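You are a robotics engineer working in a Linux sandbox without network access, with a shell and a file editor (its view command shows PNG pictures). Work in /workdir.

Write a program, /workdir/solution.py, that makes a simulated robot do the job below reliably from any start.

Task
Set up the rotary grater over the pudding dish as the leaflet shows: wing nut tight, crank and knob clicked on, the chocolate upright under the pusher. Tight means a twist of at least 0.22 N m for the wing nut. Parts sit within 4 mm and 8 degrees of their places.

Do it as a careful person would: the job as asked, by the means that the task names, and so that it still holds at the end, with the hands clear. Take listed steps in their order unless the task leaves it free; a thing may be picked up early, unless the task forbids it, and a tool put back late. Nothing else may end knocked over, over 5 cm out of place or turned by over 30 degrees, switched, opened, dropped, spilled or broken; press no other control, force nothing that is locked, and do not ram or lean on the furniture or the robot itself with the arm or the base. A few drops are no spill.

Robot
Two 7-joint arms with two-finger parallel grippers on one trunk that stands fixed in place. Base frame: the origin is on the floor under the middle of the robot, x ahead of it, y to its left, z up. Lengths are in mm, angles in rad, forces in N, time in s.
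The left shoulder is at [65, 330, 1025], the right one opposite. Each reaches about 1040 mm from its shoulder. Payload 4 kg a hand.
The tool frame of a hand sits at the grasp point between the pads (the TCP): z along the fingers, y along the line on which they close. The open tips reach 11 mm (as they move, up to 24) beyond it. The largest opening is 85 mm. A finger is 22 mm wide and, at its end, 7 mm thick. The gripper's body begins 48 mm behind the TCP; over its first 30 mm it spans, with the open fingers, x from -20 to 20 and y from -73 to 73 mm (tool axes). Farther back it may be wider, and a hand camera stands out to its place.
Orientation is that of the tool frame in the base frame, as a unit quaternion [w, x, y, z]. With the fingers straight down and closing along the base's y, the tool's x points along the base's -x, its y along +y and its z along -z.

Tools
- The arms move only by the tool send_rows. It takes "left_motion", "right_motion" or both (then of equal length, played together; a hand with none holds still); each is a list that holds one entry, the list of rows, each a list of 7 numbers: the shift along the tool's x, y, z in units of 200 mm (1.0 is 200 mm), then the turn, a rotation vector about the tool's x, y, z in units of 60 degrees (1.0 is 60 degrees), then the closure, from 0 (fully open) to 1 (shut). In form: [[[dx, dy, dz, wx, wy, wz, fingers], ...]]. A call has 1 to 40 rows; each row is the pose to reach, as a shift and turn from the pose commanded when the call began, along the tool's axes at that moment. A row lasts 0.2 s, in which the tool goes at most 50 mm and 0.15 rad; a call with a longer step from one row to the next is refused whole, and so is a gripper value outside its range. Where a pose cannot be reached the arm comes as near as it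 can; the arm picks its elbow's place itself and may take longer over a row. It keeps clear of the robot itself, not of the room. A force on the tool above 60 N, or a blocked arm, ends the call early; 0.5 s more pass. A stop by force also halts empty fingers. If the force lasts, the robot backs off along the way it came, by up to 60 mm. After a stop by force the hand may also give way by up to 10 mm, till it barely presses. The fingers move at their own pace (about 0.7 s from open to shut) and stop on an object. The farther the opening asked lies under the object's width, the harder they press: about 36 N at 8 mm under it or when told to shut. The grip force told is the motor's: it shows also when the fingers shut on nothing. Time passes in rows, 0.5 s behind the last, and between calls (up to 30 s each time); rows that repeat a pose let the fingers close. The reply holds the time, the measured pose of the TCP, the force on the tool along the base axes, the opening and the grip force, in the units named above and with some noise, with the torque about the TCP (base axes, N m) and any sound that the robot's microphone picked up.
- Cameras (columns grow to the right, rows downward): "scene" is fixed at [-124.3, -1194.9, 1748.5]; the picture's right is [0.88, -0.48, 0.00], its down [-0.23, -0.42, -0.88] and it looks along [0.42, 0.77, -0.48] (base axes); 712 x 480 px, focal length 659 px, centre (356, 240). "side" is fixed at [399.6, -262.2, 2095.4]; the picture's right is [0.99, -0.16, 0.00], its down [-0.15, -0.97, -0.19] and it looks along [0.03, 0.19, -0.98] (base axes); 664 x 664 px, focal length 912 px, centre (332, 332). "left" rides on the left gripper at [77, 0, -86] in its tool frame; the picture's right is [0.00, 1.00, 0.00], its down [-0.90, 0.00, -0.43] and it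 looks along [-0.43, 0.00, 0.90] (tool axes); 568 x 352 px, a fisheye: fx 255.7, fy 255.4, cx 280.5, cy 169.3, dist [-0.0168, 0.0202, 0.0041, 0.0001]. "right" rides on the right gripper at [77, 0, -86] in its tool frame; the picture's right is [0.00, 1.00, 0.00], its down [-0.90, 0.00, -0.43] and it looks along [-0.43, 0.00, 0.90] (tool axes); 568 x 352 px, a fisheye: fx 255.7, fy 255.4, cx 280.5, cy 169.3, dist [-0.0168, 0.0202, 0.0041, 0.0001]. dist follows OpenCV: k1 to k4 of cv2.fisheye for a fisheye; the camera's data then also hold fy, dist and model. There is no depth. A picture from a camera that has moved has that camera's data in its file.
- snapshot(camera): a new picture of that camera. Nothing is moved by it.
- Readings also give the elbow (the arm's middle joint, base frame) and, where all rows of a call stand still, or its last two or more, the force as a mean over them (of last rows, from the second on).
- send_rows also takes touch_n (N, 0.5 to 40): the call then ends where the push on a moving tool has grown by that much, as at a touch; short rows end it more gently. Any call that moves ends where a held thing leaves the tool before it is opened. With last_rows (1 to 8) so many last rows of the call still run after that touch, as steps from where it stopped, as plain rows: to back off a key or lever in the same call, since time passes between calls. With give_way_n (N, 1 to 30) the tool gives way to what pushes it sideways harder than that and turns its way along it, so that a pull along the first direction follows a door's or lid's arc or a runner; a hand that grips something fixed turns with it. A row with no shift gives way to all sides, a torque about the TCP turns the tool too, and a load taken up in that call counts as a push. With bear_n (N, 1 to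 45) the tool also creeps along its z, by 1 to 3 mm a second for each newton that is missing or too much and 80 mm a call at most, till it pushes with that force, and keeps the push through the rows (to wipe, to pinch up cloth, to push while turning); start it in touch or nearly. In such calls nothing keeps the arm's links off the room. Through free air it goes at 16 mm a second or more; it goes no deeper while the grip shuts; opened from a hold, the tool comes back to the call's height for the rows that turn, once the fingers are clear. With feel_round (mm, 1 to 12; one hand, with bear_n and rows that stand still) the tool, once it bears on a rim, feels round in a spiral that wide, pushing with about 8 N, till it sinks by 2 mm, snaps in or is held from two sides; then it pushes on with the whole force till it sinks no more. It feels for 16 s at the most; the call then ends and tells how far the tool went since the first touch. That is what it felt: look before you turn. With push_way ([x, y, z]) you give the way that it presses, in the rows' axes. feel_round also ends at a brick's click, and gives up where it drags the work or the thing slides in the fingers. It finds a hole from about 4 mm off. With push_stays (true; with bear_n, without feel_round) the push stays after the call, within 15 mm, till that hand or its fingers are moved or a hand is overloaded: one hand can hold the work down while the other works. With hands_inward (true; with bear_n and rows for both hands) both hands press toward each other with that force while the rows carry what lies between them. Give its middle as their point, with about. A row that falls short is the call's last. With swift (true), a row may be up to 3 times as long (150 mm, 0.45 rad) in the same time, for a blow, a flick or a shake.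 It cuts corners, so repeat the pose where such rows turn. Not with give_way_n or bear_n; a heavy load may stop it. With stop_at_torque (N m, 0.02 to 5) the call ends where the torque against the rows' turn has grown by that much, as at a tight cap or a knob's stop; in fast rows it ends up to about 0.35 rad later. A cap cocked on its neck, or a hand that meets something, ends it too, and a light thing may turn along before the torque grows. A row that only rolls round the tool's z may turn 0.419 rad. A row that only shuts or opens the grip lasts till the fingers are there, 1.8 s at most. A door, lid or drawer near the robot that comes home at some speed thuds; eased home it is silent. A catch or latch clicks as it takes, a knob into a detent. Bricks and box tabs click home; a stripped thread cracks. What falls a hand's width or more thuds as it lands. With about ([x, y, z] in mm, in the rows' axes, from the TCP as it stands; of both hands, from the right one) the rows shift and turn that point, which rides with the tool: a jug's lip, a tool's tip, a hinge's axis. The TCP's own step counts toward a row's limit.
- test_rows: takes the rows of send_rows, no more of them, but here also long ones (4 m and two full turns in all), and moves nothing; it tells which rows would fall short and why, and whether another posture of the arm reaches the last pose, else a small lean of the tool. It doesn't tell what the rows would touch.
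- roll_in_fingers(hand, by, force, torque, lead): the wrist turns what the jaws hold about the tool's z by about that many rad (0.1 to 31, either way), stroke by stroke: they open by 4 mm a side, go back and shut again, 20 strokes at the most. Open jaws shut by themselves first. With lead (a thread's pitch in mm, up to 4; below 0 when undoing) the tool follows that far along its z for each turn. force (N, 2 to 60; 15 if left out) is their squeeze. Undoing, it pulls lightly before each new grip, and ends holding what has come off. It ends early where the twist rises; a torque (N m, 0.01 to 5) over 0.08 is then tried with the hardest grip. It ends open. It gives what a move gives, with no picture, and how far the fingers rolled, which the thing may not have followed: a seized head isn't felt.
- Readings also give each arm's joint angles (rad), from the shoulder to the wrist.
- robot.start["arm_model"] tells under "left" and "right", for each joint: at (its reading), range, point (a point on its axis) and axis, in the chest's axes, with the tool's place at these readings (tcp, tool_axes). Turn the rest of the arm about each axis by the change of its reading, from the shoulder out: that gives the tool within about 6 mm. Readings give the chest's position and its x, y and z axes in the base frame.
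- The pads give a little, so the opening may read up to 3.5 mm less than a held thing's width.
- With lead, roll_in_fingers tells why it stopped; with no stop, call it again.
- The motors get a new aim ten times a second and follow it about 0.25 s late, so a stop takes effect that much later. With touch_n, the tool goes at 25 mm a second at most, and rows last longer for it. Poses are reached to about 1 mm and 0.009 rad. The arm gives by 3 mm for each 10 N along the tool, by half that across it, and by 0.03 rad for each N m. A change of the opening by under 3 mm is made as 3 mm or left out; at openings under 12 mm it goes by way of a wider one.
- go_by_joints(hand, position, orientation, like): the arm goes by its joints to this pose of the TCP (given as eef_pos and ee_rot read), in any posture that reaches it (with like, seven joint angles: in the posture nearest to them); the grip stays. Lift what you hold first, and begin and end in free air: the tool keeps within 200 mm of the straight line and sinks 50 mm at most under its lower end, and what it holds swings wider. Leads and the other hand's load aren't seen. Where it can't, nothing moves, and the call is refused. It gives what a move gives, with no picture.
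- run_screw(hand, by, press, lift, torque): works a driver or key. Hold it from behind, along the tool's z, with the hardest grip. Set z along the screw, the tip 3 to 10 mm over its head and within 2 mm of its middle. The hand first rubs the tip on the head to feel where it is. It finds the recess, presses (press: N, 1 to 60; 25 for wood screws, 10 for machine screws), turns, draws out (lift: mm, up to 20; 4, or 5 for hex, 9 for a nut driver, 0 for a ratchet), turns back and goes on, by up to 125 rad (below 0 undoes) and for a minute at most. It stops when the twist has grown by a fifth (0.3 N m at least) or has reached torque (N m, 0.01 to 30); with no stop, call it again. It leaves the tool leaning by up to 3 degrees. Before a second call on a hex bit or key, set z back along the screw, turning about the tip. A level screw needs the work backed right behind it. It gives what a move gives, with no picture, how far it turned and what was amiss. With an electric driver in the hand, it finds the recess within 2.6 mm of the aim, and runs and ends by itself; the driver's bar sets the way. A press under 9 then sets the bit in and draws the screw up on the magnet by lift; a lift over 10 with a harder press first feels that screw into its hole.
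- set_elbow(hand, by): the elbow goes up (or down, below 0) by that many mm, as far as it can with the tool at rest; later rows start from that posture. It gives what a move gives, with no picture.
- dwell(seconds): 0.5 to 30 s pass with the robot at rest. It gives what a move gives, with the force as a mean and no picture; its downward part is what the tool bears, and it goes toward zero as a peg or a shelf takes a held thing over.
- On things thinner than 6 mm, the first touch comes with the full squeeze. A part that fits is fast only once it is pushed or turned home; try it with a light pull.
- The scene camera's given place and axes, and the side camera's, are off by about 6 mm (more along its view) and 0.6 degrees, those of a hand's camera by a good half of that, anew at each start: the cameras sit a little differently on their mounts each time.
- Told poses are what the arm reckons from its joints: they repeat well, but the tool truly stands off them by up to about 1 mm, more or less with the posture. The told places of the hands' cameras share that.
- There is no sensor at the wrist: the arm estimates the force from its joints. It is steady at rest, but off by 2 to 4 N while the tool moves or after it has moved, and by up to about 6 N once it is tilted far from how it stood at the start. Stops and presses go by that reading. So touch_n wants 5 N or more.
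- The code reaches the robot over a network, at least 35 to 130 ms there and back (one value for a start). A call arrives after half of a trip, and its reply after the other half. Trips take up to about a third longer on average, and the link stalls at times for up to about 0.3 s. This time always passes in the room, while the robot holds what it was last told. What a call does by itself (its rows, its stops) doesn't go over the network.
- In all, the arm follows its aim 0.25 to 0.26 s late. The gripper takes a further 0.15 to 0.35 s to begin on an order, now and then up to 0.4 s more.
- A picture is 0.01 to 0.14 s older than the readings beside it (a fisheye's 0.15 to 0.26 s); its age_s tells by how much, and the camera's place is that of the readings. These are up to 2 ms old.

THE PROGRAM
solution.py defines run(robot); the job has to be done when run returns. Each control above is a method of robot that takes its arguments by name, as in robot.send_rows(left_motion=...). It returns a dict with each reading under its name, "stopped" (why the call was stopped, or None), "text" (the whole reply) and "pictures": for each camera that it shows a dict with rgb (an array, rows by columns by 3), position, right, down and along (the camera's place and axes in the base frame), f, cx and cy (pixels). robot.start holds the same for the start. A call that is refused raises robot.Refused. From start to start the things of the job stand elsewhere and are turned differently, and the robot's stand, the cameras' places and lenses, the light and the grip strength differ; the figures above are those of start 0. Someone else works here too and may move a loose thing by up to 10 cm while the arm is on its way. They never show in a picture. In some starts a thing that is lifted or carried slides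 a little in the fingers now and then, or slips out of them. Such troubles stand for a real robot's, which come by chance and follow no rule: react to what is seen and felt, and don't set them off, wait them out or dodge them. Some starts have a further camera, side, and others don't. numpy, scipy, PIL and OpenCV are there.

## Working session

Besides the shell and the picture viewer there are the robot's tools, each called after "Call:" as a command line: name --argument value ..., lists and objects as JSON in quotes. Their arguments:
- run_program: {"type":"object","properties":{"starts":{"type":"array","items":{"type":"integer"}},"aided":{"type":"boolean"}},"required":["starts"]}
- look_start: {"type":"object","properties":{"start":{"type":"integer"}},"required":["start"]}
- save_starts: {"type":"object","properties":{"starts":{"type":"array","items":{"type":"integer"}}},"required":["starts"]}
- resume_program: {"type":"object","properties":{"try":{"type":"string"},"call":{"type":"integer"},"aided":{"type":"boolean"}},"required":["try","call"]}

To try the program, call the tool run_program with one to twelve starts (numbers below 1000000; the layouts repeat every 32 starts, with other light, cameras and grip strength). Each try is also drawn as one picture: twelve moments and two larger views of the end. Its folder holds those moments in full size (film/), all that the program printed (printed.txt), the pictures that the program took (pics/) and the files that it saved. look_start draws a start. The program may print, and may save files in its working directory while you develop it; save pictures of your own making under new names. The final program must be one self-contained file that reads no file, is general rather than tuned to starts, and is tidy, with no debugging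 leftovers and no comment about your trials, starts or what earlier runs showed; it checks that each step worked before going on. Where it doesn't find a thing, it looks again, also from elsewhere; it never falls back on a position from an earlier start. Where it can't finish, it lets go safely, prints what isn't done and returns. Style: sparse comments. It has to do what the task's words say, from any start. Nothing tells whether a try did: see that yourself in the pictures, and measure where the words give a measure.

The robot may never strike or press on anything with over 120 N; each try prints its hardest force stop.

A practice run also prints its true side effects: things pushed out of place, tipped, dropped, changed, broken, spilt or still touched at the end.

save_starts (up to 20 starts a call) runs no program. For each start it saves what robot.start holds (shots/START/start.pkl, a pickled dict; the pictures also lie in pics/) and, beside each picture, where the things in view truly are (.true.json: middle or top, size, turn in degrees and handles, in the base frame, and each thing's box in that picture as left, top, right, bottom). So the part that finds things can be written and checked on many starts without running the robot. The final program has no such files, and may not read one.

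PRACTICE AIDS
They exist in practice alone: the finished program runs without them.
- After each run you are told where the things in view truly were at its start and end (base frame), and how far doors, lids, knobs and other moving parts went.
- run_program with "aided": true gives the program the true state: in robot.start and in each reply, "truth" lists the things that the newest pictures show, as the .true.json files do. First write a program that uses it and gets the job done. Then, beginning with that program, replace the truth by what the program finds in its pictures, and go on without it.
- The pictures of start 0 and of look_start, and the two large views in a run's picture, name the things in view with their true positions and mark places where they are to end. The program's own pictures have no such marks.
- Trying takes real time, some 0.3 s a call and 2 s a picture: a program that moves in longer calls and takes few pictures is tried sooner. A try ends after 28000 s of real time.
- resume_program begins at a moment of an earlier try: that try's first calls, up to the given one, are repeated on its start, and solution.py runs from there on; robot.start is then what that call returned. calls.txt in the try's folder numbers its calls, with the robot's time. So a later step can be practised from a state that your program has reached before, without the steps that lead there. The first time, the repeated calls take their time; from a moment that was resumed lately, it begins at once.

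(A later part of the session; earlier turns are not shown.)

Call:
run_program --starts '[92,93,94,95,96,97,98,99,100,101,102,103]'

```text
start 92: the program ran to its end; ended at 1766 s after 1116 calls; force stops 0; side effects: none; picture: runs/051_start92/film.png
truly, at the start (base frame, mm): grater base middle [561.0, 77.0, 927.0], turned -86.0 degrees; grater housing middle [496.0, 238.0, 965.0], turned 115.0 degrees; thick washer middle [704.0, -37.0, 904.0], turned 29.0 degrees; pudding dish middle [663.0, 259.0, 918.0], turned 172.0 degrees; grater drum middle [697.0, 154.0, 929.0], turned -106.0 degrees; grater hopper middle [579.0, -90.0, 920.0], turned 74.0 degrees; chocolate chunk middle [595.0, -167.0, 915.0], turned -31.0 degrees; grater pusher middle [672.0, 41.0, 928.0], turned -100.0 degrees; wing nut middle [591.0, 244.0, 909.0], turned -177.0 degrees; grater crank middle [465.0, -119.0, 915.0], turned -156.0 degrees; crank knob middle [449.0, 3.0, 912.0], turned 102.0 degrees; front left knob middle [493.0, -424.0, 921.0], turned to 0.0 degrees (shut 0.0, open 160.0); oven mode dial middle [385.0, -329.0, 808.0], turned to 0.0 degrees (shut 0.0, open 270.0); small burner cap middle [619.0, -352.0, 931.0], turned -90.0 degrees; small burner crown middle [619.0, -352.0, 923.0], turned -90.0 degrees; pan support middle [619.0, -352.0, 931.0], turned -90.0 degrees
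truly, at the end (base frame, mm): grater base middle [561.0, 79.0, 927.0], turned -90.0 degrees; grater housing middle [555.0, 47.0, 983.0], turned -90.0 degrees; thick washer middle [519.0, 48.0, 929.0], turned -18.0 degrees; pudding dish middle [576.0, 117.0, 927.0], turned 13.0 degrees; grater drum middle [577.0, 48.0, 1007.0], turned 0.0 degrees; grater hopper middle [576.0, 50.0, 1057.0], turned 90.0 degrees; chocolate chunk middle [574.0, 50.0, 1044.0], turned 0.0 degrees; grater pusher middle [575.0, 51.0, 1087.0], turned -90.0 degrees; wing nut middle [519.0, 48.0, 942.0], turned 162.0 degrees; grater crank middle [576.0, 1.0, 983.0], turned -177.0 degrees; crank knob middle [576.0, -11.0, 956.0], turned 180.0 degrees; fridge door middle [361.0, 631.0, 1262.0], turned to 0.0 degrees (shut 0.0, open 112.0); oven mode dial middle [385.0, -329.0, 808.0], turned to 0.0 degrees (shut 0.0, open 270.0); front left knob middle [493.0, -424.0, 921.0], turned to 0.0 degrees (shut 0.0, open 160.0); back left knob middle [493.0, -477.0, 921.0], turned to 0.0 degrees (shut 0.0, open 160.0)
truly, parts that move: front left knob turns from 0 (shut) to 160 (open) degrees: 0 at the start, 0 to 0 on the way, 0 at the end; oven mode dial turns from 0 (shut) to 270 (open) degrees: 0 at the start, 0 to 0 on the way, 0 at the end; back left knob turns from 0 (shut) to 160 (open) degrees: 0 at the start, 0 to 0 on the way, 0 at the end; top left drawer unit drawer slides from 0 (shut) to 470 (open) mm: 0 at the start, 0 to 0 on the way, 0 at the end; fridge door turns from 0 (shut) to 112 (open) degrees: 0 at the start, 0 to 0 on the way, 0 at the end; second left drawer unit drawer slides from 0 (shut) to 470 (open) mm: 0 at the start, 0 to 0 on the way, 0 at the end
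the grater is set up

start 93: the program ran to its end; ended at 1224 s after 625 calls; force stops 0; side effects: none; picture: runs/051_start93/film.png
truly, at the start (base frame, mm): grater base middle [476.0, -101.0, 927.0], turned -75.0 degrees; grater housing middle [400.0, 78.0, 965.0], turned -15.0 degrees; thick washer middle [519.0, 104.0, 904.0], turned 51.0 degrees; pudding dish middle [629.0, 111.0, 918.0], turned -87.0 degrees; grater drum middle [624.0, -38.0, 929.0], turned -127.0 degrees; grater hopper middle [618.0, -276.0, 920.0], turned 116.0 degrees; chocolate chunk middle [529.0, 42.0, 915.0], turned 142.0 degrees; grater pusher middle [695.0, -328.0, 928.0], turned 38.0 degrees; wing nut middle [478.0, -266.0, 909.0], turned -42.0 degrees; grater crank middle [555.0, -323.0, 915.0], turned 99.0 degrees; crank knob middle [610.0, -131.0, 912.0], turned -61.0 degrees; drum rest middle [625.0, -35.0, 906.0], turned -119.0 degrees; fridge door middle [311.0, 481.0, 1262.0], turned to 0.0 degrees (shut 0.0, open 112.0); top left drawer unit drawer middle [578.0, -92.0, 780.0], slid to 0.0 (shut 0.0, open 470.0)
truly, at the end (base frame, mm): grater base middle [475.0, -100.0, 927.0], turned -75.0 degrees; grater housing middle [477.0, -133.0, 983.0], turned -75.0 degrees; thick washer middle [441.0, -140.0, 929.0], turned -8.0 degrees; pudding dish middle [480.0, -60.0, 927.0], turned 142.0 degrees; grater drum middle [498.0, -126.0, 1007.0], turned 15.0 degrees; grater hopper middle [498.0, -124.0, 1057.0], turned 105.0 degrees; chocolate chunk middle [497.0, -124.0, 1045.0], turned 104.0 degrees; grater pusher middle [496.0, -125.0, 1087.0], turned 104.0 degrees; wing nut middle [442.0, -140.0, 942.0], turned -129.0 degrees; grater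 crank middle [510.0, -172.0, 984.0], turned -20.0 degrees; crank knob middle [514.0, -183.0, 956.0], turned 16.0 degrees; fridge door middle [311.0, 481.0, 1262.0], turned to 0.0 degrees (shut 0.0, open 112.0); oven mode dial middle [335.0, -479.0, 808.0], turned to 0.0 degrees (shut 0.0, open 270.0)
truly, parts that move: fridge door turns from 0 (shut) to 112 (open) degrees: 0 at the start, 0 to 0 on the way, 0 at the end; top left drawer unit drawer slides from 0 (shut) to 470 (open) mm: 0 at the start, 0 to 0 on the way, 0 at the end; oven mode dial turns from 0 (shut) to 270 (open) degrees: 0 at the start, 0 to 0 on the way, 0 at the end; second left drawer unit drawer slides from 0 (shut) to 470 (open) mm: 0 at the start, 0 to 0 on the way, 0 at the end; front left knob turns from 0 (shut) to 160 (open) degrees: 0 at the start, 0 to 0 on the way, 0 at the end
trying again: the dish has slipped out of the fingers
trying again: the dish has slipped out of the fingers
the grater is set up

start 94: the program ran to its end; ended at 960 s after 522 calls; force stops 0; side effects: none; picture: runs/051_start94/film.png
truly, at the start (base frame, mm): grater base middle [498.0, 86.0, 927.0], turned -91.0 degrees; grater housing middle [536.0, 287.0, 965.0], turned -95.0 degrees; thick washer middle [401.0, 234.0, 904.0], turned 134.0 degrees; pudding dish middle [637.0, 300.0, 918.0], turned 101.0 degrees; grater drum middle [656.0, 202.0, 929.0], turned -97.0 degrees; grater hopper middle [647.0, 57.0, 920.0], turned 120.0 degrees; chocolate chunk middle [673.0, -47.0, 915.0], turned -8.0 degrees; grater pusher middle [450.0, -64.0, 928.0], turned 101.0 degrees; wing nut middle [381.0, 59.0, 909.0], turned -81.0 degrees; grater crank middle [610.0, -76.0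, 915.0], turned 93.0 degrees; crank knob middle [433.0, 336.0, 912.0], turned 142.0 degrees; steel pot middle [571.0, -612.0, 1007.0], turned -68.0 degrees; back left knob middle [443.0, -427.0, 921.0], turned to 0.0 degrees (shut 0.0, open 160.0); front left knob middle [443.0, -374.0, 921.0], turned to 0.0 degrees (shut 0.0, open 160.0); small burner cap middle [569.0, -302.0, 931.0], turned -90.0 degrees; small burner crown middle [569.0, -302.0, 923.0], turned -90.0 degrees
truly, at the end (base frame, mm): grater base middle [495.0, 86.0, 927.0], turned -91.0 degrees; grater housing middle [489.0, 54.0, 983.0], turned -91.0 degrees; thick washer middle [454.0, 57.0, 929.0], turned -24.0 degrees; pudding dish middle [512.0, 123.0, 927.0], turned -121.0 degrees; grater drum middle [511.0, 55.0, 1007.0], turned 180.0 degrees; grater hopper middle [511.0, 56.0, 1057.0], turned 88.0 degrees; chocolate chunk middle [512.0, 56.0, 1045.0], turned -2.0 degrees; grater pusher middle [512.0, 57.0, 1088.0], turned 88.0 degrees; wing nut middle [453.0, 57.0, 942.0], turned -154.0 degrees; grater crank middle [509.0, 8.0, 984.0], turned -177.0 degrees; crank knob middle [507.0, -4.0, 956.0], turned 179.0 degrees; front left knob middle [443.0, -374.0, 921.0], turned to 0.0 degrees (shut 0.0, open 160.0); oven mode dial middle [335.0, -279.0, 808.0], turned to 0.0 degrees (shut 0.0, open 270.0); back left knob middle [443.0, -427.0, 921.0], turned to 0.0 degrees (shut 0.0, open 160.0); fridge door middle [311.0, 681.0, 1262.0], turned to 0.0 degrees (shut 0.0, open 112.0)
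truly, parts that move: back left knob turns from 0 (shut) to 160 (open) degrees: 0 at the start, 0 to 0 on the way, 0 at the end; front left knob turns from 0 (shut) to 160 (open) degrees: 0 at the start, 0 to 0 on the way, 0 at the end; oven mode dial turns from 0 (shut) to 270 (open) degrees: 0 at the start, 0 to 0 on the way, 0 at the end; fridge door turns from 0 (shut) to 112 (open) degrees: 0 at the start, 0 to 0 on the way, 0 at the end; top left drawer unit drawer slides from 0 (shut) to 470 (open) mm: 0 at the start, 0 to 0 on the way, 0 at the end; second left drawer unit drawer slides from 0 (shut) to 470 (open) mm: 0 at the start, 0 to 0 on the way, 0 at the end
the grater is set up

start 95: the program ran to its end; ended at 360 s after 195 calls; force stops 0; side effects: none; picture: runs/051_start95/film.png
truly, at the start (base frame, mm): grater base middle [536.0, 108.0, 927.0], turned 85.0 degrees; grater housing middle [475.0, 253.0, 965.0], turned -86.0 degrees; thick washer middle [506.0, -97.0, 904.0], turned -149.0 degrees; pudding dish middle [644.0, 250.0, 918.0], turned 86.0 degrees; grater drum middle [658.0, 107.0, 929.0], turned -91.0 degrees; grater hopper middle [461.0, -42.0, 920.0], turned -86.0 degrees; chocolate chunk middle [424.0, 103.0, 915.0], turned 71.0 degrees; grater pusher middle [664.0, -7.0, 928.0], turned 158.0 degrees; wing nut middle [559.0, -45.0, 909.0], turned 6.0 degrees; grater crank middle [590.0, -132.0, 915.0], turned 75.0 degrees; crank knob middle [417.0, -108.0, 912.0], turned 164.0 degrees; small burner cap middle [569.0, -352.0, 931.0], turned -90.0 degrees; front left knob middle [443.0, -424.0, 921.0], turned to 0.0 degrees (shut 0.0, open 160.0); small burner crown middle [569.0, -352.0, 923.0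], turned -90.0 degrees; pan support middle [569.0, -352.0, 931.0], turned -90.0 degrees; oven mode dial middle [335.0, -329.0, 808.0], turned to 0.0 degrees (shut 0.0, open 270.0)
truly, at the end (base frame, mm): grater base middle [520.0, 104.0, 927.0], turned -91.0 degrees; grater housing middle [514.0, 71.0, 983.0], turned -91.0 degrees; thick washer middle [478.0, 74.0, 929.0], turned 163.0 degrees; pudding dish middle [644.0, 250.0, 918.0], turned 86.0 degrees; grater drum middle [472.0, -190.0, 924.0], turned -86.0 degrees; grater hopper middle [461.0, -42.0, 920.0], turned -86.0 degrees; chocolate chunk middle [394.0, 3.0, 915.0], turned 90.0 degrees; grater pusher middle [664.0, -7.0, 928.0], turned 158.0 degrees; wing nut middle [478.0, 74.0, 948.0], turned 29.0 degrees; grater crank middle [590.0, -132.0, 915.0], turned 75.0 degrees; crank knob middle [417.0, -108.0, 912.0], turned 164.0 degrees; fridge door middle [311.0, 631.0, 1262.0], turned to 0.0 degrees (shut 0.0, open 112.0); oven mode dial middle [335.0, -329.0, 808.0], turned to 0.0 degrees (shut 0.0, open 270.0); front left knob middle [443.0, -424.0, 921.0], turned to 0.0 degrees (shut 0.0, open 160.0); back left knob middle [443.0, -477.0, 921.0], turned to 0.0 degrees (shut 0.0, open 160.0)
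truly, parts that move: front left knob turns from 0 (shut) to 160 (open) degrees: 0 at the start, 0 to 0 on the way, 0 at the end; oven mode dial turns from 0 (shut) to 270 (open) degrees: 0 at the start, 0 to 0 on the way, 0 at the end; back left knob turns from 0 (shut) to 160 (open) degrees: 0 at the start, 0 to 0 on the way, 0 at the end; top left drawer unit drawer slides from 0 (shut) to 470 (open) mm: 0 at the start, 0 to 0 on the way, 0 at the end; fridge door turns from 0 (shut) to 112 (open) degrees: 0 at the start, 0 to 0 on the way, 0 at the end; second left drawer unit drawer slides from 0 (shut) to 470 (open) mm: 0 at the start, 0 to 0 on the way, 0 at the end
trying again: the washer has slipped out of the fingers
giving up: there is no room to turn the wing nut
not done: the dish isn't mounted; the drum isn't mounted; the crank isn't mounted; the knob isn't mounted; the hopper isn't mounted; the chocolate isn't mounted; the pusher isn't mounted; the wing nut isn't tight

start 96: the program ran to its end; ended at 1333 s after 688 calls; force stops 0; side effects: none; picture: runs/051_start96/film.png
truly, at the start (base frame, mm): grater base middle [499.0, -32.0, 927.0], turned -90.0 degrees; grater housing middle [428.0, 128.0, 965.0], turned -53.0 degrees; thick washer middle [652.0, -74.0, 904.0], turned -180.0 degrees; pudding dish middle [564.0, 151.0, 918.0], turned -103.0 degrees; grater drum middle [612.0, 45.0, 929.0], turned -87.0 degrees; grater hopper middle [489.0, -254.0, 920.0], turned -102.0 degrees; chocolate chunk middle [403.0, -68.0, 915.0], turned -31.0 degrees; grater pusher middle [517.0, -161.0, 928.0], turned -103.0 degrees; wing nut middle [419.0, -202.0, 909.0], turned -116.0 degrees; grater crank middle [600.0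, -114.0, 915.0], turned -72.0 degrees; crank knob middle [579.0, -226.0, 912.0], turned -137.0 degrees; small burner cap middle [569.0, -452.0, 931.0], turned -90.0 degrees; drum rest middle [612.0, 48.0, 906.0], turned -79.0 degrees; front left knob middle [443.0, -524.0, 921.0], turned to 0.0 degrees (shut 0.0, open 160.0); small burner crown middle [569.0, -452.0, 923.0], turned -90.0 degrees; pan support middle [569.0, -452.0, 931.0], turned -90.0 degrees
truly, at the end (base frame, mm): grater base middle [498.0, -33.0, 927.0], turned -90.0 degrees; grater housing middle [491.0, -67.0, 983.0], turned -90.0 degrees; thick washer middle [455.0, -64.0, 929.0], turned 138.0 degrees; pudding dish middle [513.0, 4.0, 927.0], turned 113.0 degrees; grater drum middle [513.0, -65.0, 1007.0], turned -179.0 degrees; grater hopper middle [514.0, -64.0, 1057.0], turned -90.0 degrees; chocolate chunk middle [514.0, -64.0, 1044.0], turned 0.0 degrees; grater pusher middle [515.0, -64.0, 1087.0], turned -90.0 degrees; wing nut middle [456.0, -64.0, 942.0], turned -150.0 degrees; grater crank middle [514.0, -112.0, 984.0], turned -2.0 degrees; crank knob middle [515.0, -124.0, 956.0], turned -180.0 degrees; fridge door middle [311.0, 531.0, 1262.0], turned to 0.0 degrees (shut 0.0, open 112.0); oven mode dial middle [335.0, -429.0, 808.0], turned to 0.0 degrees (shut 0.0, open 270.0); front left knob middle [443.0, -524.0, 921.0], turned to 0.0 degrees (shut 0.0, open 160.0)
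truly, parts that move: front left knob turns from 0 (shut) to 160 (open) degrees: 0 at the start, 0 to 0 on the way, 0 at the end; oven mode dial turns from 0 (shut) to 270 (open) degrees: 0 at the start, 0 to 0 on the way, 0 at the end; top left drawer unit drawer slides from 0 (shut) to 470 (open) mm: 0 at the start, 0 to 0 on the way, 0 at the end; fridge door turns from 0 (shut) to 112 (open) degrees: 0 at the start, 0 to 0 on the way, 0 at the end; second left drawer unit drawer slides from 0 (shut) to 470 (open) mm: 0 at the start, 0 to 0 on the way, 0 at the end; back left knob turns from 0 (shut) to 160 (open) degrees: 0 at the start, 0 to 0 on the way, 0 at the end
trying again: the dish has slipped out of the fingers
trying again: the crank has slipped out of the fingers
the grater is set up

start 97: the program ran to its end; ended at 1146 s after 529 calls; force stops 0; side effects: none; picture: runs/051_start97/film.png
truly, at the start (base frame, mm): grater base middle [531.0, -82.0, 927.0], turned -91.0 degrees; grater housing middle [563.0, 81.0, 965.0], turned 48.0 degrees; thick washer middle [477.0, -281.0, 904.0], turned -147.0 degrees; pudding dish middle [702.0, 102.0, 918.0], turned -101.0 degrees; grater drum middle [664.0, -49.0, 929.0], turned -90.0 degrees; grater hopper middle [645.0, -147.0, 920.0], turned 70.0 degrees; chocolate chunk middle [674.0, -219.0, 915.0], turned -178.0 degrees; grater pusher middle [728.0, -201.0, 928.0], turned 89.0 degrees; wing nut middle [471.0, 58.0, 909.0], turned 73.0 degrees; grater crank middle [584.0, -249.0, 915.0], turned 64.0 degrees; crank knob middle [422.0, -60.0, 912.0], turned 93.0 degrees; fridge door middle [361.0, 481.0, 1262.0], turned to 0.0 degrees (shut 0.0, open 112.0)
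truly, at the end (base frame, mm): grater base middle [529.0, -82.0, 927.0], turned -92.0 degrees; grater housing middle [521.0, -114.0, 983.0], turned -92.0 degrees; thick washer middle [486.0, -111.0, 929.0], turned -133.0 degrees; pudding dish middle [546.0, -46.0, 927.0], turned 104.0 degrees; grater drum middle [543.0, -108.0, 1007.0], turned -2.0 degrees; grater hopper middle [654.0, -319.0, 920.0], turned 90.0 degrees; chocolate chunk middle [674.0, -219.0, 915.0], turned -178.0 degrees; grater pusher middle [728.0, -201.0, 928.0], turned 89.0 degrees; wing nut middle [485.0, -110.0, 942.0], turned -35.0 degrees; grater crank middle [584.0, -249.0, 915.0], turned 64.0 degrees; crank knob middle [422.0, -60.0, 912.0], turned 93.0 degrees; fridge door middle [361.0, 481.0, 1262.0], turned to 0.0 degrees (shut 0.0, open 112.0)
truly, parts that move: fridge door turns from 0 (shut) to 112 (open) degrees: 0 at the start, 0 to 0 on the way, 0 at the end; top left drawer unit drawer slides from 0 (shut) to 470 (open) mm: 0 at the start, 0 to 0 on the way, 0 at the end; front left knob turns from 0 (shut) to 160 (open) degrees: 0 at the start, 0 to 0 on the way, 0 at the end; second left drawer unit drawer slides from 0 (shut) to 470 (open) mm: 0 at the start, 0 to 0 on the way, 0 at the end; oven mode dial turns from 0 (shut) to 270 (open) degrees: 0 at the start, 0 to 0 on the way, 0 at the end
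trying again: the dish can't be seen where expected
trying again: the drum has slipped out of the fingers
giving up: can't find the drum
not done: the drum isn't mounted; the crank isn't mounted; the knob isn't mounted; the hopper isn't mounted; the chocolate isn't mounted; the pusher isn't mounted

start 98: the program ran to its end; ended at 1240 s after 686 calls; force stops 0; side effects: none; picture: runs/051_start98/film.png
truly, at the start (base frame, mm): grater base middle [549.0, 18.0, 927.0], turned -90.0 degrees; grater housing middle [498.0, 187.0, 965.0], turned 140.0 degrees; thick washer middle [434.0, -8.0, 904.0], turned -149.0 degrees; pudding dish middle [606.0, 202.0, 918.0], turned -70.0 degrees; grater drum middle [692.0, 93.0, 929.0], turned -112.0 degrees; grater hopper middle [709.0, -66.0, 920.0], turned 108.0 degrees; chocolate chunk middle [675.0, 0.0, 915.0], turned 171.0 degrees; grater pusher middle [710.0, -169.0, 928.0], turned -167.0 degrees; wing nut middle [639.0, -97.0, 909.0], turned 87.0 degrees; grater crank middle [560.0, -171.0, 915.0], turned 49.0 degrees; crank knob middle [439.0, -96.0, 912.0], turned -74.0 degrees; drum rest middle [693.0, 95.0, 906.0], turned -103.0 degrees; fridge door middle [361.0, 581.0, 1262.0], turned to 0.0 degrees (shut 0.0, open 112.0); oven mode dial middle [385.0, -379.0, 808.0], turned to 0.0 degrees (shut 0.0, open 270.0); front left knob middle [493.0, -474.0, 921.0], turned to 0.0 degrees (shut 0.0, open 160.0); small burner cap middle [619.0, -402.0, 931.0], turned -90.0 degrees
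truly, at the end (base frame, mm): grater base middle [549.0, 16.0, 927.0], turned -90.0 degrees; grater housing middle [543.0, -16.0, 983.0], turned -90.0 degrees; thick washer middle [506.0, -13.0, 929.0], turned 169.0 degrees; pudding dish middle [565.0, 53.0, 927.0], turned 157.0 degrees; grater drum middle [565.0, -15.0, 1007.0], turned -179.0 degrees; grater hopper middle [565.0, -14.0, 1057.0], turned 90.0 degrees; chocolate chunk middle [567.0, -13.0, 1045.0], turned -180.0 degrees; grater pusher middle [567.0, -13.0, 1088.0], turned -90.0 degrees; wing nut middle [507.0, -14.0, 942.0], turned 54.0 degrees; grater crank middle [565.0, -62.0, 984.0], turned -50.0 degrees; crank knob middle [565.0, -74.0, 956.0], turned 176.0 degrees; fridge door middle [361.0, 581.0, 1262.0], turned to 0.0 degrees (shut 0.0, open 112.0); oven mode dial middle [385.0, -379.0, 808.0], turned to 0.0 degrees (shut 0.0, open 270.0); front left knob middle [493.0, -474.0, 921.0], turned to 0.0 degrees (shut 0.0, open 160.0)
truly, parts that move: fridge door turns from 0 (shut) to 112 (open) degrees: 0 at the start, 0 to 0 on the way, 0 at the end; oven mode dial turns from 0 (shut) to 270 (open) degrees: 0 at the start, 0 to 0 on the way, 0 at the end; front left knob turns from 0 (shut) to 160 (open) degrees: 0 at the start, 0 to 0 on the way, 0 at the end; top left drawer unit drawer slides from 0 (shut) to 470 (open) mm: 0 at the start, 0 to 0 on the way, 0 at the end; second left drawer unit drawer slides from 0 (shut) to 470 (open) mm: 0 at the start, 0 to 0 on the way, 0 at the end; back left knob turns from 0 (shut) to 160 (open) degrees: 0 at the start, 0 to 0 on the way, 0 at the end
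the grater is set up

start 99: the program ran to its end; ended at 1181 s after 607 calls; force stops 0; side effects: none; picture: runs/051_start99/film.png
truly, at the start (base frame, mm): grater base middle [511.0, 71.0, 927.0], turned -95.0 degrees; grater housing middle [558.0, 249.0, 965.0], turned 77.0 degrees; thick washer middle [494.0, -75.0, 904.0], turned -10.0 degrees; pudding dish middle [696.0, 243.0, 918.0], turned -88.0 degrees; grater drum middle [704.0, 144.0, 929.0], turned -98.0 degrees; grater hopper middle [637.0, -33.0, 920.0], turned 56.0 degrees; chocolate chunk middle [448.0, -97.0, 915.0], turned 61.0 degrees; grater pusher middle [723.0, -151.0, 928.0], turned -176.0 degrees; wing nut middle [524.0, -130.0, 909.0], turned 62.0 degrees; grater crank middle [596.0, -131.0, 915.0], turned -107.0 degrees; crank knob middle [619.0, 75.0, 912.0], turned 142.0 degrees; front left knob middle [493.0, -424.0, 921.0], turned to 0.0 degrees (shut 0.0, open 160.0); small burner cap middle [619.0, -352.0, 931.0], turned -90.0 degrees; small burner crown middle [619.0, -352.0, 923.0], turned -90.0 degrees; pan support middle [619.0, -352.0, 931.0], turned -90.0 degrees; oven mode dial middle [385.0, -329.0, 808.0], turned to 0.0 degrees (shut 0.0, open 270.0)
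truly, at the end (base frame, mm): grater base middle [509.0, 71.0, 927.0], turned -95.0 degrees; grater housing middle [500.0, 40.0, 983.0], turned -95.0 degrees; thick washer middle [464.0, 46.0, 929.0], turned -82.0 degrees; pudding dish middle [528.0, 107.0, 927.0], turned 114.0 degrees; grater drum middle [522.0, 40.0, 1007.0], turned 175.0 degrees; grater hopper middle [522.0, 41.0, 1057.0], turned 85.0 degrees; chocolate chunk middle [525.0, 41.0, 1044.0], turned 85.0 degrees; grater pusher middle [524.0, 41.0, 1087.0], turned -95.0 degrees; wing nut middle [465.0, 45.0, 942.0], turned 36.0 degrees; grater crank middle [518.0, -7.0, 984.0], turned -9.0 degrees; crank knob middle [517.0, -20.0, 956.0], turned -5.0 degrees; fridge door middle [361.0, 631.0, 1262.0], turned to 0.0 degrees (shut 0.0, open 112.0); oven mode dial middle [385.0, -329.0, 808.0], turned to 0.0 degrees (shut 0.0, open 270.0); front left knob middle [493.0, -424.0, 921.0], turned to 0.0 degrees (shut 0.0, open 160.0); back left knob middle [493.0, -477.0, 921.0], turned to 0.0 degrees (shut 0.0, open 160.0)
truly, parts that move: front left knob turns from 0 (shut) to 160 (open) degrees: 0 at the start, 0 to 0 on the way, 0 at the end; oven mode dial turns from 0 (shut) to 270 (open) degrees: 0 at the start, 0 to 0 on the way, 0 at the end; back left knob turns from 0 (shut) to 160 (open) degrees: 0 at the start, 0 to 0 on the way, 0 at the end; fridge door turns from 0 (shut) to 112 (open) degrees: 0 at the start, 0 to 0 on the way, 0 at the end; top left drawer unit drawer slides from 0 (shut) to 470 (open) mm: 0 at the start, 0 to 0 on the way, 0 at the end; second left drawer unit drawer slides from 0 (shut) to 470 (open) mm: 0 at the start, 0 to 0 on the way, 0 at the end
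the grater is set up

start 100: the program ran to its end; ended at 612 s after 281 calls; force stops 0; side effects: none; picture: runs/051_start100/film.png
truly, at the start (base frame, mm): grater base middle [586.0, 7.0, 927.0], turned -98.0 degrees; grater housing middle [604.0, 189.0, 965.0], turned -2.0 degrees; thick washer middle [478.0, -79.0, 904.0], turned 97.0 degrees; pudding dish middle [714.0, 199.0, 918.0], turned -100.0 degrees; grater drum middle [727.0, 54.0, 929.0], turned -104.0 degrees; grater hopper middle [761.0, -135.0, 920.0], turned -9.0 degrees; chocolate chunk middle [513.0, 144.0, 915.0], turned -143.0 degrees; grater pusher middle [607.0, -208.0, 928.0], turned 110.0 degrees; wing nut middle [534.0, -147.0, 909.0], turned -62.0 degrees; grater crank middle [702.0, -216.0, 915.0], turned -42.0 degrees; crank knob middle [653.0, -144.0, 912.0], turned -75.0 degrees; oven mode dial middle [435.0, -379.0, 808.0], turned to 0.0 degrees (shut 0.0, open 270.0); drum rest middle [727.0, 57.0, 906.0], turned -96.0 degrees; front left knob middle [543.0, -474.0, 921.0], turned to 0.0 degrees (shut 0.0, open 160.0); small burner cap middle [669.0, -402.0, 931.0], turned -90.0 degrees; small burner crown middle [669.0, -402.0, 923.0], turned -90.0 degrees
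truly, at the end (base frame, mm): grater base middle [584.0, 8.0, 927.0], turned -99.0 degrees; grater housing middle [573.0, -23.0, 983.0], turned -99.0 degrees; thick washer middle [538.0, -15.0, 929.0], turned 90.0 degrees; pudding dish middle [606.0, 43.0, 927.0], turned 121.0 degrees; grater drum middle [727.0, 54.0, 929.0], turned -104.0 degrees; grater hopper middle [761.0, -135.0, 920.0], turned -9.0 degrees; chocolate chunk middle [513.0, 144.0, 915.0], turned -143.0 degrees; grater pusher middle [607.0, -208.0, 928.0], turned 110.0 degrees; wing nut middle [538.0, -15.0, 942.0], turned -159.0 degrees; grater crank middle [702.0, -216.0, 915.0], turned -42.0 degrees; crank knob middle [653.0, -144.0, 912.0], turned -75.0 degrees; fridge door middle [411.0, 581.0, 1262.0], turned to 0.0 degrees (shut 0.0, open 112.0)
truly, parts that move: oven mode dial turns from 0 (shut) to 270 (open) degrees: 0 at the start, 0 to 0 on the way, 0 at the end; front left knob turns from 0 (shut) to 160 (open) degrees: 0 at the start, 0 to 0 on the way, 0 at the end; back left knob turns from 0 (shut) to 160 (open) degrees: 0 at the start, 0 to 0 on the way, 0 at the end; top left drawer unit drawer slides from 0 (shut) to 470 (open) mm: 0 at the start, 0 to 0 on the way, 0 at the end; fridge door turns from 0 (shut) to 112 (open) degrees: 0 at the start, 0 to 0 on the way, 0 at the end; second left drawer unit drawer slides from 0 (shut) to 470 (open) mm: 0 at the start, 0 to 0 on the way, 0 at the end
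trying again: the left arm is hindered
giving up: there is no place to put the dish
not done: the dish isn't mounted; the drum isn't mounted; the crank isn't mounted; the knob isn't mounted; the hopper isn't mounted; the chocolate isn't mounted; the pusher isn't mounted

start 101: the program ran to its end; ended at 1163 s after 617 calls; force stops 0; side effects: none; picture: runs/051_start101/film.png
truly, at the start (base frame, mm): grater base middle [477.0, 141.0, 927.0], turned -84.0 degrees; grater housing middle [545.0, 316.0, 965.0], turned -114.0 degrees; thick washer middle [656.0, 98.0, 904.0], turned 78.0 degrees; pudding dish middle [661.0, 295.0, 918.0], turned 4.0 degrees; grater drum middle [652.0, 182.0, 929.0], turned -88.0 degrees; grater hopper middle [574.0, -26.0, 920.0], turned -158.0 degrees; chocolate chunk middle [658.0, 26.0, 915.0], turned 112.0 degrees; grater pusher middle [393.0, -7.0, 928.0], turned 49.0 degrees; wing nut middle [453.0, -21.0, 909.0], turned -32.0 degrees; grater crank middle [649.0, -112.0, 915.0], turned 151.0 degrees; crank knob middle [527.0, -106.0, 912.0], turned -94.0 degrees; small burner cap middle [569.0, -302.0, 931.0], turned -90.0 degrees; front left knob middle [443.0, -374.0, 921.0], turned to 0.0 degrees (shut 0.0, open 160.0); small burner crown middle [569.0, -302.0, 923.0], turned -90.0 degrees; pan support middle [569.0, -302.0, 931.0], turned -90.0 degrees; back left knob middle [443.0, -427.0, 921.0], turned to 0.0 degrees (shut 0.0, open 160.0)
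truly, at the end (base frame, mm): grater base middle [476.0, 142.0, 927.0], turned -86.0 degrees; grater housing middle [472.0, 109.0, 983.0], turned -87.0 degrees; thick washer middle [437.0, 109.0, 929.0], turned -33.0 degrees; pudding dish middle [489.0, 180.0, 927.0], turned -111.0 degrees; grater drum middle [494.0, 111.0, 1007.0], turned -169.0 degrees; grater hopper middle [493.0, 113.0, 1057.0], turned -86.0 degrees; chocolate chunk middle [492.0, 113.0, 1045.0], turned 94.0 degrees; grater pusher middle [492.0, 112.0, 1088.0], turned 94.0 degrees; wing nut middle [436.0, 109.0, 942.0], turned 163.0 degrees; grater crank middle [496.0, 64.0, 983.0], turned -147.0 degrees; crank knob middle [497.0, 52.0, 956.0], turned -177.0 degrees; front left knob middle [443.0, -374.0, 921.0], turned to 0.0 degrees (shut 0.0, open 160.0); oven mode dial middle [335.0, -279.0, 808.0], turned to 0.0 degrees (shut 0.0, open 270.0); back left knob middle [443.0, -427.0, 921.0], turned to 0.0 degrees (shut 0.0, open 160.0); fridge door middle [311.0, 681.0, 1262.0], turned to 0.0 degrees (shut 0.0, open 112.0)
truly, parts that move: front left knob turns from 0 (shut) to 160 (open) degrees: 0 at the start, 0 to 0 on the way, 0 at the end; back left knob turns from 0 (shut) to 160 (open) degrees: 0 at the start, 0 to 0 on the way, 0 at the end; oven mode dial turns from 0 (shut) to 270 (open) degrees: 0 at the start, 0 to 0 on the way, 0 at the end; top left drawer unit drawer slides from 0 (shut) to 470 (open) mm: 0 at the start, 0 to 0 on the way, 0 at the end; fridge door turns from 0 (shut) to 112 (open) degrees: 0 at the start, 0 to 0 on the way, 0 at the end; second left drawer unit drawer slides from 0 (shut) to 470 (open) mm: 0 at the start, 0 to 0 on the way, 0 at the end
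trying again: the dish has slipped out of the fingers
trying again: the chocolate has slipped out of the fingers
the grater is set up

start 102: the program ran to its end; ended at 1027 s after 564 calls; force stops 0; side effects: none; picture: runs/051_start102/film.png
truly, at the start (base frame, mm): grater base middle [629.0, 56.0, 927.0], turned -87.0 degrees; grater housing middle [544.0, 227.0, 965.0], turned 20.0 degrees; thick washer middle [496.0, 124.0, 904.0], turned 143.0 degrees; pudding dish middle [719.0, 252.0, 918.0], turned -114.0 degrees; grater drum middle [768.0, 137.0, 929.0], turned -90.0 degrees; grater hopper middle [745.0, -9.0, 920.0], turned 6.0 degrees; chocolate chunk middle [509.0, -80.0, 915.0], turned -177.0 degrees; grater pusher middle [520.0, 55.0, 928.0], turned 53.0 degrees; wing nut middle [640.0, 237.0, 909.0], turned -25.0 degrees; grater crank middle [671.0, -143.0, 915.0], turned 88.0 degrees; crank knob middle [560.0, -75.0, 912.0], turned 90.0 degrees; small burner cap middle [669.0, -352.0, 931.0], turned -90.0 degrees; oven mode dial middle [435.0, -329.0, 808.0], turned to 0.0 degrees (shut 0.0, open 270.0); front left knob middle [543.0, -424.0, 921.0], turned to 0.0 degrees (shut 0.0, open 160.0); small burner crown middle [669.0, -352.0, 923.0], turned -90.0 degrees; pan support middle [669.0, -352.0, 931.0], turned -90.0 degrees
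truly, at the end (base frame, mm): grater base middle [629.0, 56.0, 927.0], turned -87.0 degrees; grater housing middle [624.0, 24.0, 983.0], turned -87.0 degrees; thick washer middle [587.0, 25.0, 929.0], turned 146.0 degrees; pudding dish middle [643.0, 94.0, 927.0], turned 159.0 degrees; grater drum middle [646.0, 27.0, 1007.0], turned -177.0 degrees; grater hopper middle [647.0, 27.0, 1057.0], turned -87.0 degrees; chocolate chunk middle [648.0, 28.0, 1044.0], turned -174.0 degrees; grater pusher middle [648.0, 28.0, 1088.0], turned 93.0 degrees; wing nut middle [588.0, 24.0, 942.0], turned -145.0 degrees; grater crank middle [648.0, -21.0, 984.0], turned -157.0 degrees; crank knob middle [649.0, -33.0, 956.0], turned -177.0 degrees; fridge door middle [411.0, 631.0, 1262.0], turned to 0.0 degrees (shut 0.0, open 112.0); oven mode dial middle [435.0, -329.0, 808.0], turned to 0.0 degrees (shut 0.0, open 270.0)
truly, parts that move: oven mode dial turns from 0 (shut) to 270 (open) degrees: 0 at the start, 0 to 0 on the way, 0 at the end; front left knob turns from 0 (shut) to 160 (open) degrees: 0 at the start, 0 to 0 on the way, 0 at the end; back left knob turns from 0 (shut) to 160 (open) degrees: 0 at the start, 0 to 0 on the way, 0 at the end; fridge door turns from 0 (shut) to 112 (open) degrees: 0 at the start, 0 to 0 on the way, 0 at the end; top left drawer unit drawer slides from 0 (shut) to 470 (open) mm: 0 at the start, 0 to 0 on the way, 0 at the end; second left drawer unit drawer slides from 0 (shut) to 470 (open) mm: 0 at the start, 0 to 0 on the way, 0 at the end
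the grater is set up

start 103: the program ran to its end; ended at 1159 s after 603 calls; force stops 0; side effects: none; picture: runs/051_start103/film.png
truly, at the start (base frame, mm): grater base middle [536.0, 57.0, 927.0], turned -84.0 degrees; grater housing middle [561.0, 246.0, 965.0], turned 72.0 degrees; thick washer middle [418.0, 14.0, 904.0], turned -152.0 degrees; pudding dish middle [678.0, 249.0, 918.0], turned -95.0 degrees; grater drum middle [687.0, 137.0, 929.0], turned -87.0 degrees; grater hopper middle [663.0, -107.0, 920.0], turned -106.0 degrees; chocolate chunk middle [649.0, -28.0, 915.0], turned 9.0 degrees; grater pusher middle [701.0, -40.0, 928.0], turned 138.0 degrees; wing nut middle [658.0, 25.0, 909.0], turned -156.0 degrees; grater crank middle [541.0, -107.0, 915.0], turned -142.0 degrees; crank knob middle [552.0, -173.0, 912.0], turned 86.0 degrees; front left knob middle [493.0, -424.0, 921.0], turned to 0.0 degrees (shut 0.0, open 160.0); oven mode dial middle [385.0, -329.0, 808.0], turned to 0.0 degrees (shut 0.0, open 270.0); small burner cap middle [619.0, -352.0, 931.0], turned -90.0 degrees; small burner crown middle [619.0, -352.0, 923.0], turned -90.0 degrees; pan support middle [619.0, -352.0, 931.0], turned -90.0 degrees
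truly, at the end (base frame, mm): grater base middle [535.0, 56.0, 927.0], turned -84.0 degrees; grater housing middle [532.0, 23.0, 983.0], turned -84.0 degrees; thick washer middle [496.0, 21.0, 929.0], turned -160.0 degrees; pudding dish middle [546.0, 95.0, 927.0], turned 135.0 degrees; grater drum middle [554.0, 27.0, 1007.0], turned -166.0 degrees; grater hopper middle [553.0, 28.0, 1057.0], turned -84.0 degrees; chocolate chunk middle [552.0, 28.0, 1045.0], turned 5.0 degrees; grater pusher middle [552.0, 29.0, 1088.0], turned 96.0 degrees; wing nut middle [496.0, 22.0, 942.0], turned 21.0 degrees; grater crank middle [559.0, -20.0, 983.0], turned -114.0 degrees; crank knob middle [560.0, -32.0, 956.0], turned 147.0 degrees; fridge door middle [361.0, 631.0, 1262.0], turned to 0.0 degrees (shut 0.0, open 112.0); oven mode dial middle [385.0, -329.0, 808.0], turned to 0.0 degrees (shut 0.0, open 270.0); front left knob middle [493.0, -424.0, 921.0], turned to 0.0 degrees (shut 0.0, open 160.0); back left knob middle [493.0, -477.0, 921.0], turned to 0.0 degrees (shut 0.0, open 160.0)
truly, parts that move: front left knob turns from 0 (shut) to 160 (open) degrees: 0 at the start, 0 to 0 on the way, 0 at the end; oven mode dial turns from 0 (shut) to 270 (open) degrees: 0 at the start, 0 to 0 on the way, 0 at the end; fridge door turns from 0 (shut) to 112 (open) degrees: 0 at the start, 0 to 0 on the way, 0 at the end; back left knob turns from 0 (shut) to 160 (open) degrees: 0 at the start, 0 to 0 on the way, 0 at the end; top left drawer unit drawer slides from 0 (shut) to 470 (open) mm: 0 at the start, 0 to 0 on the way, 0 at the end; second left drawer unit drawer slides from 0 (shut) to 470 (open) mm: 0 at the start, 0 to 0 on the way, 0 at the end
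the grater is set up
```

View /workdir/runs/051_start100/film.png

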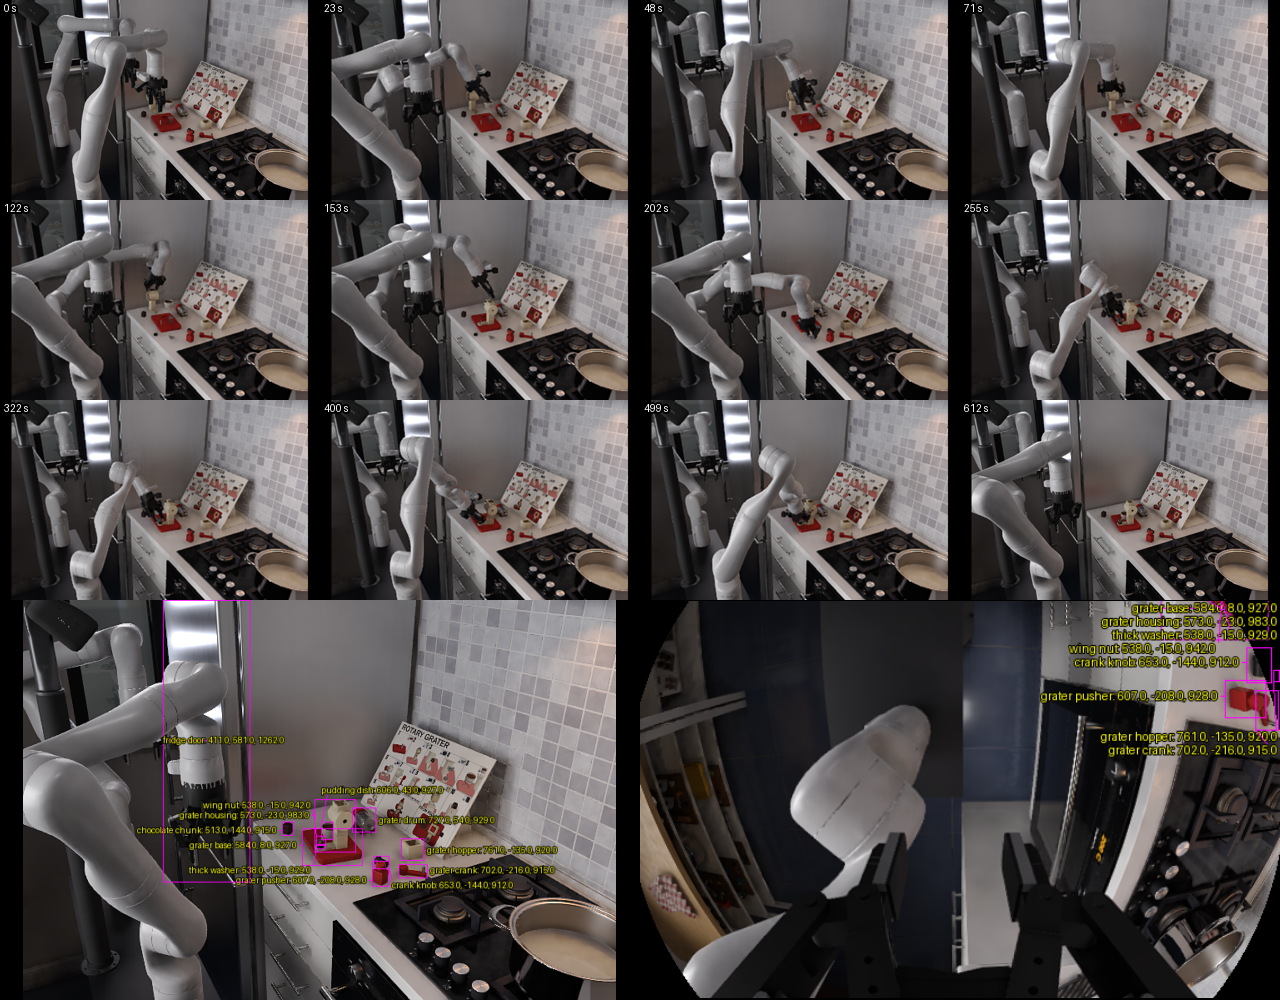

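```bash
cd /workdir; tail -22 runs/051_start100/calls.txt | cut -c1-200; ls runs/051_start100; cat src/g_arm.py
```

```text
260 561.1 s send_rows
261 561.9 s go_by_joints
262 564.2 s go_by_joints
263 566.5 s go_by_joints
264 568.8 s go_by_joints
265 570.8 s go_by_joints
266 572.3 s go_by_joints
267 573.9 s go_by_joints
268 575.4 s go_by_joints
269 576.4 s dwell
270 576.5 s snapshot
271 578.6 s send_rows
272 594.1 s send_rows
273 595.8 s send_rows
274 597.3 s send_rows
275 599.5 s send_rows
276 601.7 s send_rows
277 603.9 s send_rows
278 606.1 s send_rows
279 608.6 s go_by_joints
280 609.6 s go_by_joints
281 612.1 s go_by_joints
calls.txt
film
film.png
pics
printed.txt
solution.py


# ---------------------------------------------------------------- the arms

class Trouble(Exception):
    """A step went wrong and can be tried again."""


class NoWay(Trouble):
    """An arm finds no free way to its goal."""


class Lost(Exception):
    """The job can't be finished."""


def between(A, B, s):
    return pose(A[:3, 3] + s * (B[:3, 3] - A[:3, 3]), A[:3, :3] @ rot(s * rotvec(inv(A) @ B)))


class Arm:
    def __init__(self, cell, side):
        self.cell, self.side = cell, side
        self.chain = Chain(cell.reply["arm_model"][side], vec(*cell.reply["chest position"]))
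        self.mount = np.eye(4)
        self.closure = float(np.clip(1 - self.opening / 85, 0, 1))
        self.holds = self.held = self.width = None

    def read(self, key):
        return np.array(self.cell.reply[f"{self.side}_{key}"], float)

    T = property(lambda self: read_pose(self.cell.reply, self.side))
    q = property(lambda self: self.read("joint angles"))
    force = property(lambda self: self.read("contact_force"))
    moment = property(lambda self: self.read("moment"))
    opening = property(lambda self: float(self.read("opening")))

    def rows(self, poses):
        steps = [inv(self.T) @ T for T in poses]
        return [[[*(D[:3, 3] / 200).tolist(), *(rotvec(D) / np.radians(60)).tolist(), self.closure] for D in steps]]

    def follow(self, poses, **options):
        """Through these poses, a row each; more rows where a step is too long for one."""
        path = []
        for A, B in zip([self.T, *poses], poses):
            far, turned = gap(A, B)
            n = int(max(far / 45, turned / 8.2)) + 1
            path += [between(A, B, k / n) for k in range(1, n + 1)]
        reply = self.cell.call("send_rows", **{self.side + "_motion": self.rows(path[:40])}, **options)
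        return reply if len(path) <= 40 or self.mishap(reply) else self.follow(path[40:], **options)

    def move(self, T, step=25, rest=1, **options):
        """Straight to T, `step` mm a row."""
        far, turned = gap(self.T, T)
        n = int(max(far / step, turned / 7)) + 1
        return self.follow([between(self.T, T, k / n) for k in range(1, n + 1)] + [T] * rest, **options)

    def slide(self, d, **options):
        return self.move(moved(self.T, d), **options)

    def go(self, T, **options):
        self.check(self.move(T, **options))

    def open_to(self, opening, T=None):
        self.closure = float(np.clip(1 - opening / 85, 0, 1))
        return self.follow([self.T if T is None else T] * 3)

    def hop(self, q, T=None, splits=2):
        """Through free air to the posture q."""
        T = self.chain.forward(q)[2][0] if T is None else T
        try:
            reply = self.cell.call("go_by_joints", hand=self.side, position=T[:3, 3].tolist(), orientation=quaternion(T), like=q.tolist())
        except self.cell.robot.Refused:
            if splits:
                self.hop(self.q + 0.45 * (q - self.q), None, splits - 1)
                return self.hop(q, T, splits - 1)
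            reply = self.move(T)
        self.check(reply)

    def mishap(self, reply):
        if self.holds and self.opening < self.width - 5:
            return f"the {self.holds} has slipped out of the fingers"
        if "out of reach" in reply["text"] or "leant on" in reply["text"]:
            return f"the {self.side} arm is hindered"
        return reply["stopped"]

    def check(self, reply):
        if self.mishap(reply):
            raise Trouble(self.mishap(reply))

    def view(self, reply):
        return View(reply["pictures"][self.side], self.mount, apply(self.T, hand_screen(self.opening)))

    def look(self):
        self.cell.call("dwell", seconds=0.5)
        return self.view(self.cell.robot.snapshot(camera=self.side))
```

```bash
cd /workdir && cp solution.py final_051.py && cat > solution.py <<'E'
import pickle
def run(robot):
    s = robot.start
    print(s['text'][:1500])
    pickle.dump({k: v for k, v in s.items() if k != 'pictures'}, open('st.pkl', 'wb'))
E
tail -150 runs/051_start97/calls.txt | awk '{printf "%s:%s ", $1, substr($4,1,4)} END{print ""}'; ls runs/051_start97/pics | grep png | tr '\n' ' ' | tail -c 900
```

```text
380:send 381:dwel 382:snap 383:send 384:send 385:send 386:send 387:go_b 388:go_b 389:go_b 390:go_b 391:go_b 392:go_b 393:dwel 394:snap 395:send 396:send 397:send 398:send 399:send 400:send 401:send 402:dwel 403:snap 404:send 405:go_b 406:go_b 407:go_b 408:go_b 409:go_b 410:go_b 411:go_b 412:go_b 413:send 414:dwel 415:snap 416:send 417:send 418:send 419:send 420:go_b 421:go_b 422:go_b 423:go_b 424:go_b 425:dwel 426:snap 427:send 428:send 429:send 430:send 431:send 432:send 433:send 434:send 435:go_b 436:go_b 437:go_b 438:dwel 439:snap 440:send 441:go_b 442:go_b 443:go_b 444:dwel 445:snap 446:go_b 447:go_b 448:dwel 449:snap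 450:go_b 451:go_b 452:go_b 453:go_b 454:dwel 455:snap 456:go_b 457:go_b 458:go_b 459:go_b 460:send 461:go_b 462:go_b 463:go_b 464:dwel 465:snap 466:go_b 467:go_b 468:go_b 469:go_b 470:go_b 471:dwel 472:snap 473:go_b 474:dwel 475:snap 476:go_b 477:go_b 478:go_b 479:go_b 480:send 481:go_b 482:go_b 483:go_b 484:go_b 485:dwel 486:snap 487:go_b 488:dwel 489:snap 490:go_b 491:dwel 492:snap 493:go_b 494:dwel 495:snap 496:go_b 497:dwel 498:snap 499:go_b 500:go_b 501:dwel 502:snap 503:go_b 504:go_b 505:send 506:go_b 507:go_b 508:go_b 509:go_b 510:dwel 511:snap 512:go_b 513:dwel 514:snap 515:go_b 516:dwel 517:snap 518:go_b 519:dwel 520:snap 521:go_b 522:dwel 523:snap 524:go_b 525:dwel 526:snap 527:go_b 528:go_b 529:go_b 
000_left.png 000_right.png 000_scene.png 000_side.png 017_left.png 025_left.png 028_left.png 040_right.png 043_right.png 047_right.png 050_right.png 054_right.png 059_right.png 067_right.png 080_right.png 089_right.png 103_left.png 119_left.png 127_left.png 136_left.png 149_left.png 157_left.png 167_left.png 179_left.png 191_left.png 208_right.png 349_left.png 354_left.png 360_left.png 363_left.png 368_left.png 375_left.png 379_left.png 397_right.png 413_right.png 420_right.png 430_right.png 442_right.png 451_right.png 464_right.png 475_right.png 489_right.png 495_right.png 499_right.png 505_right.png 516_left.png 523_left.png 526_left.png 538_right.png 541_right.png 544_right.png 547_right.png 550_right.png 554_right.png 564_left.png 567_left.png 570_left.png 573_left.png 576_left.png 579_left.png 
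```

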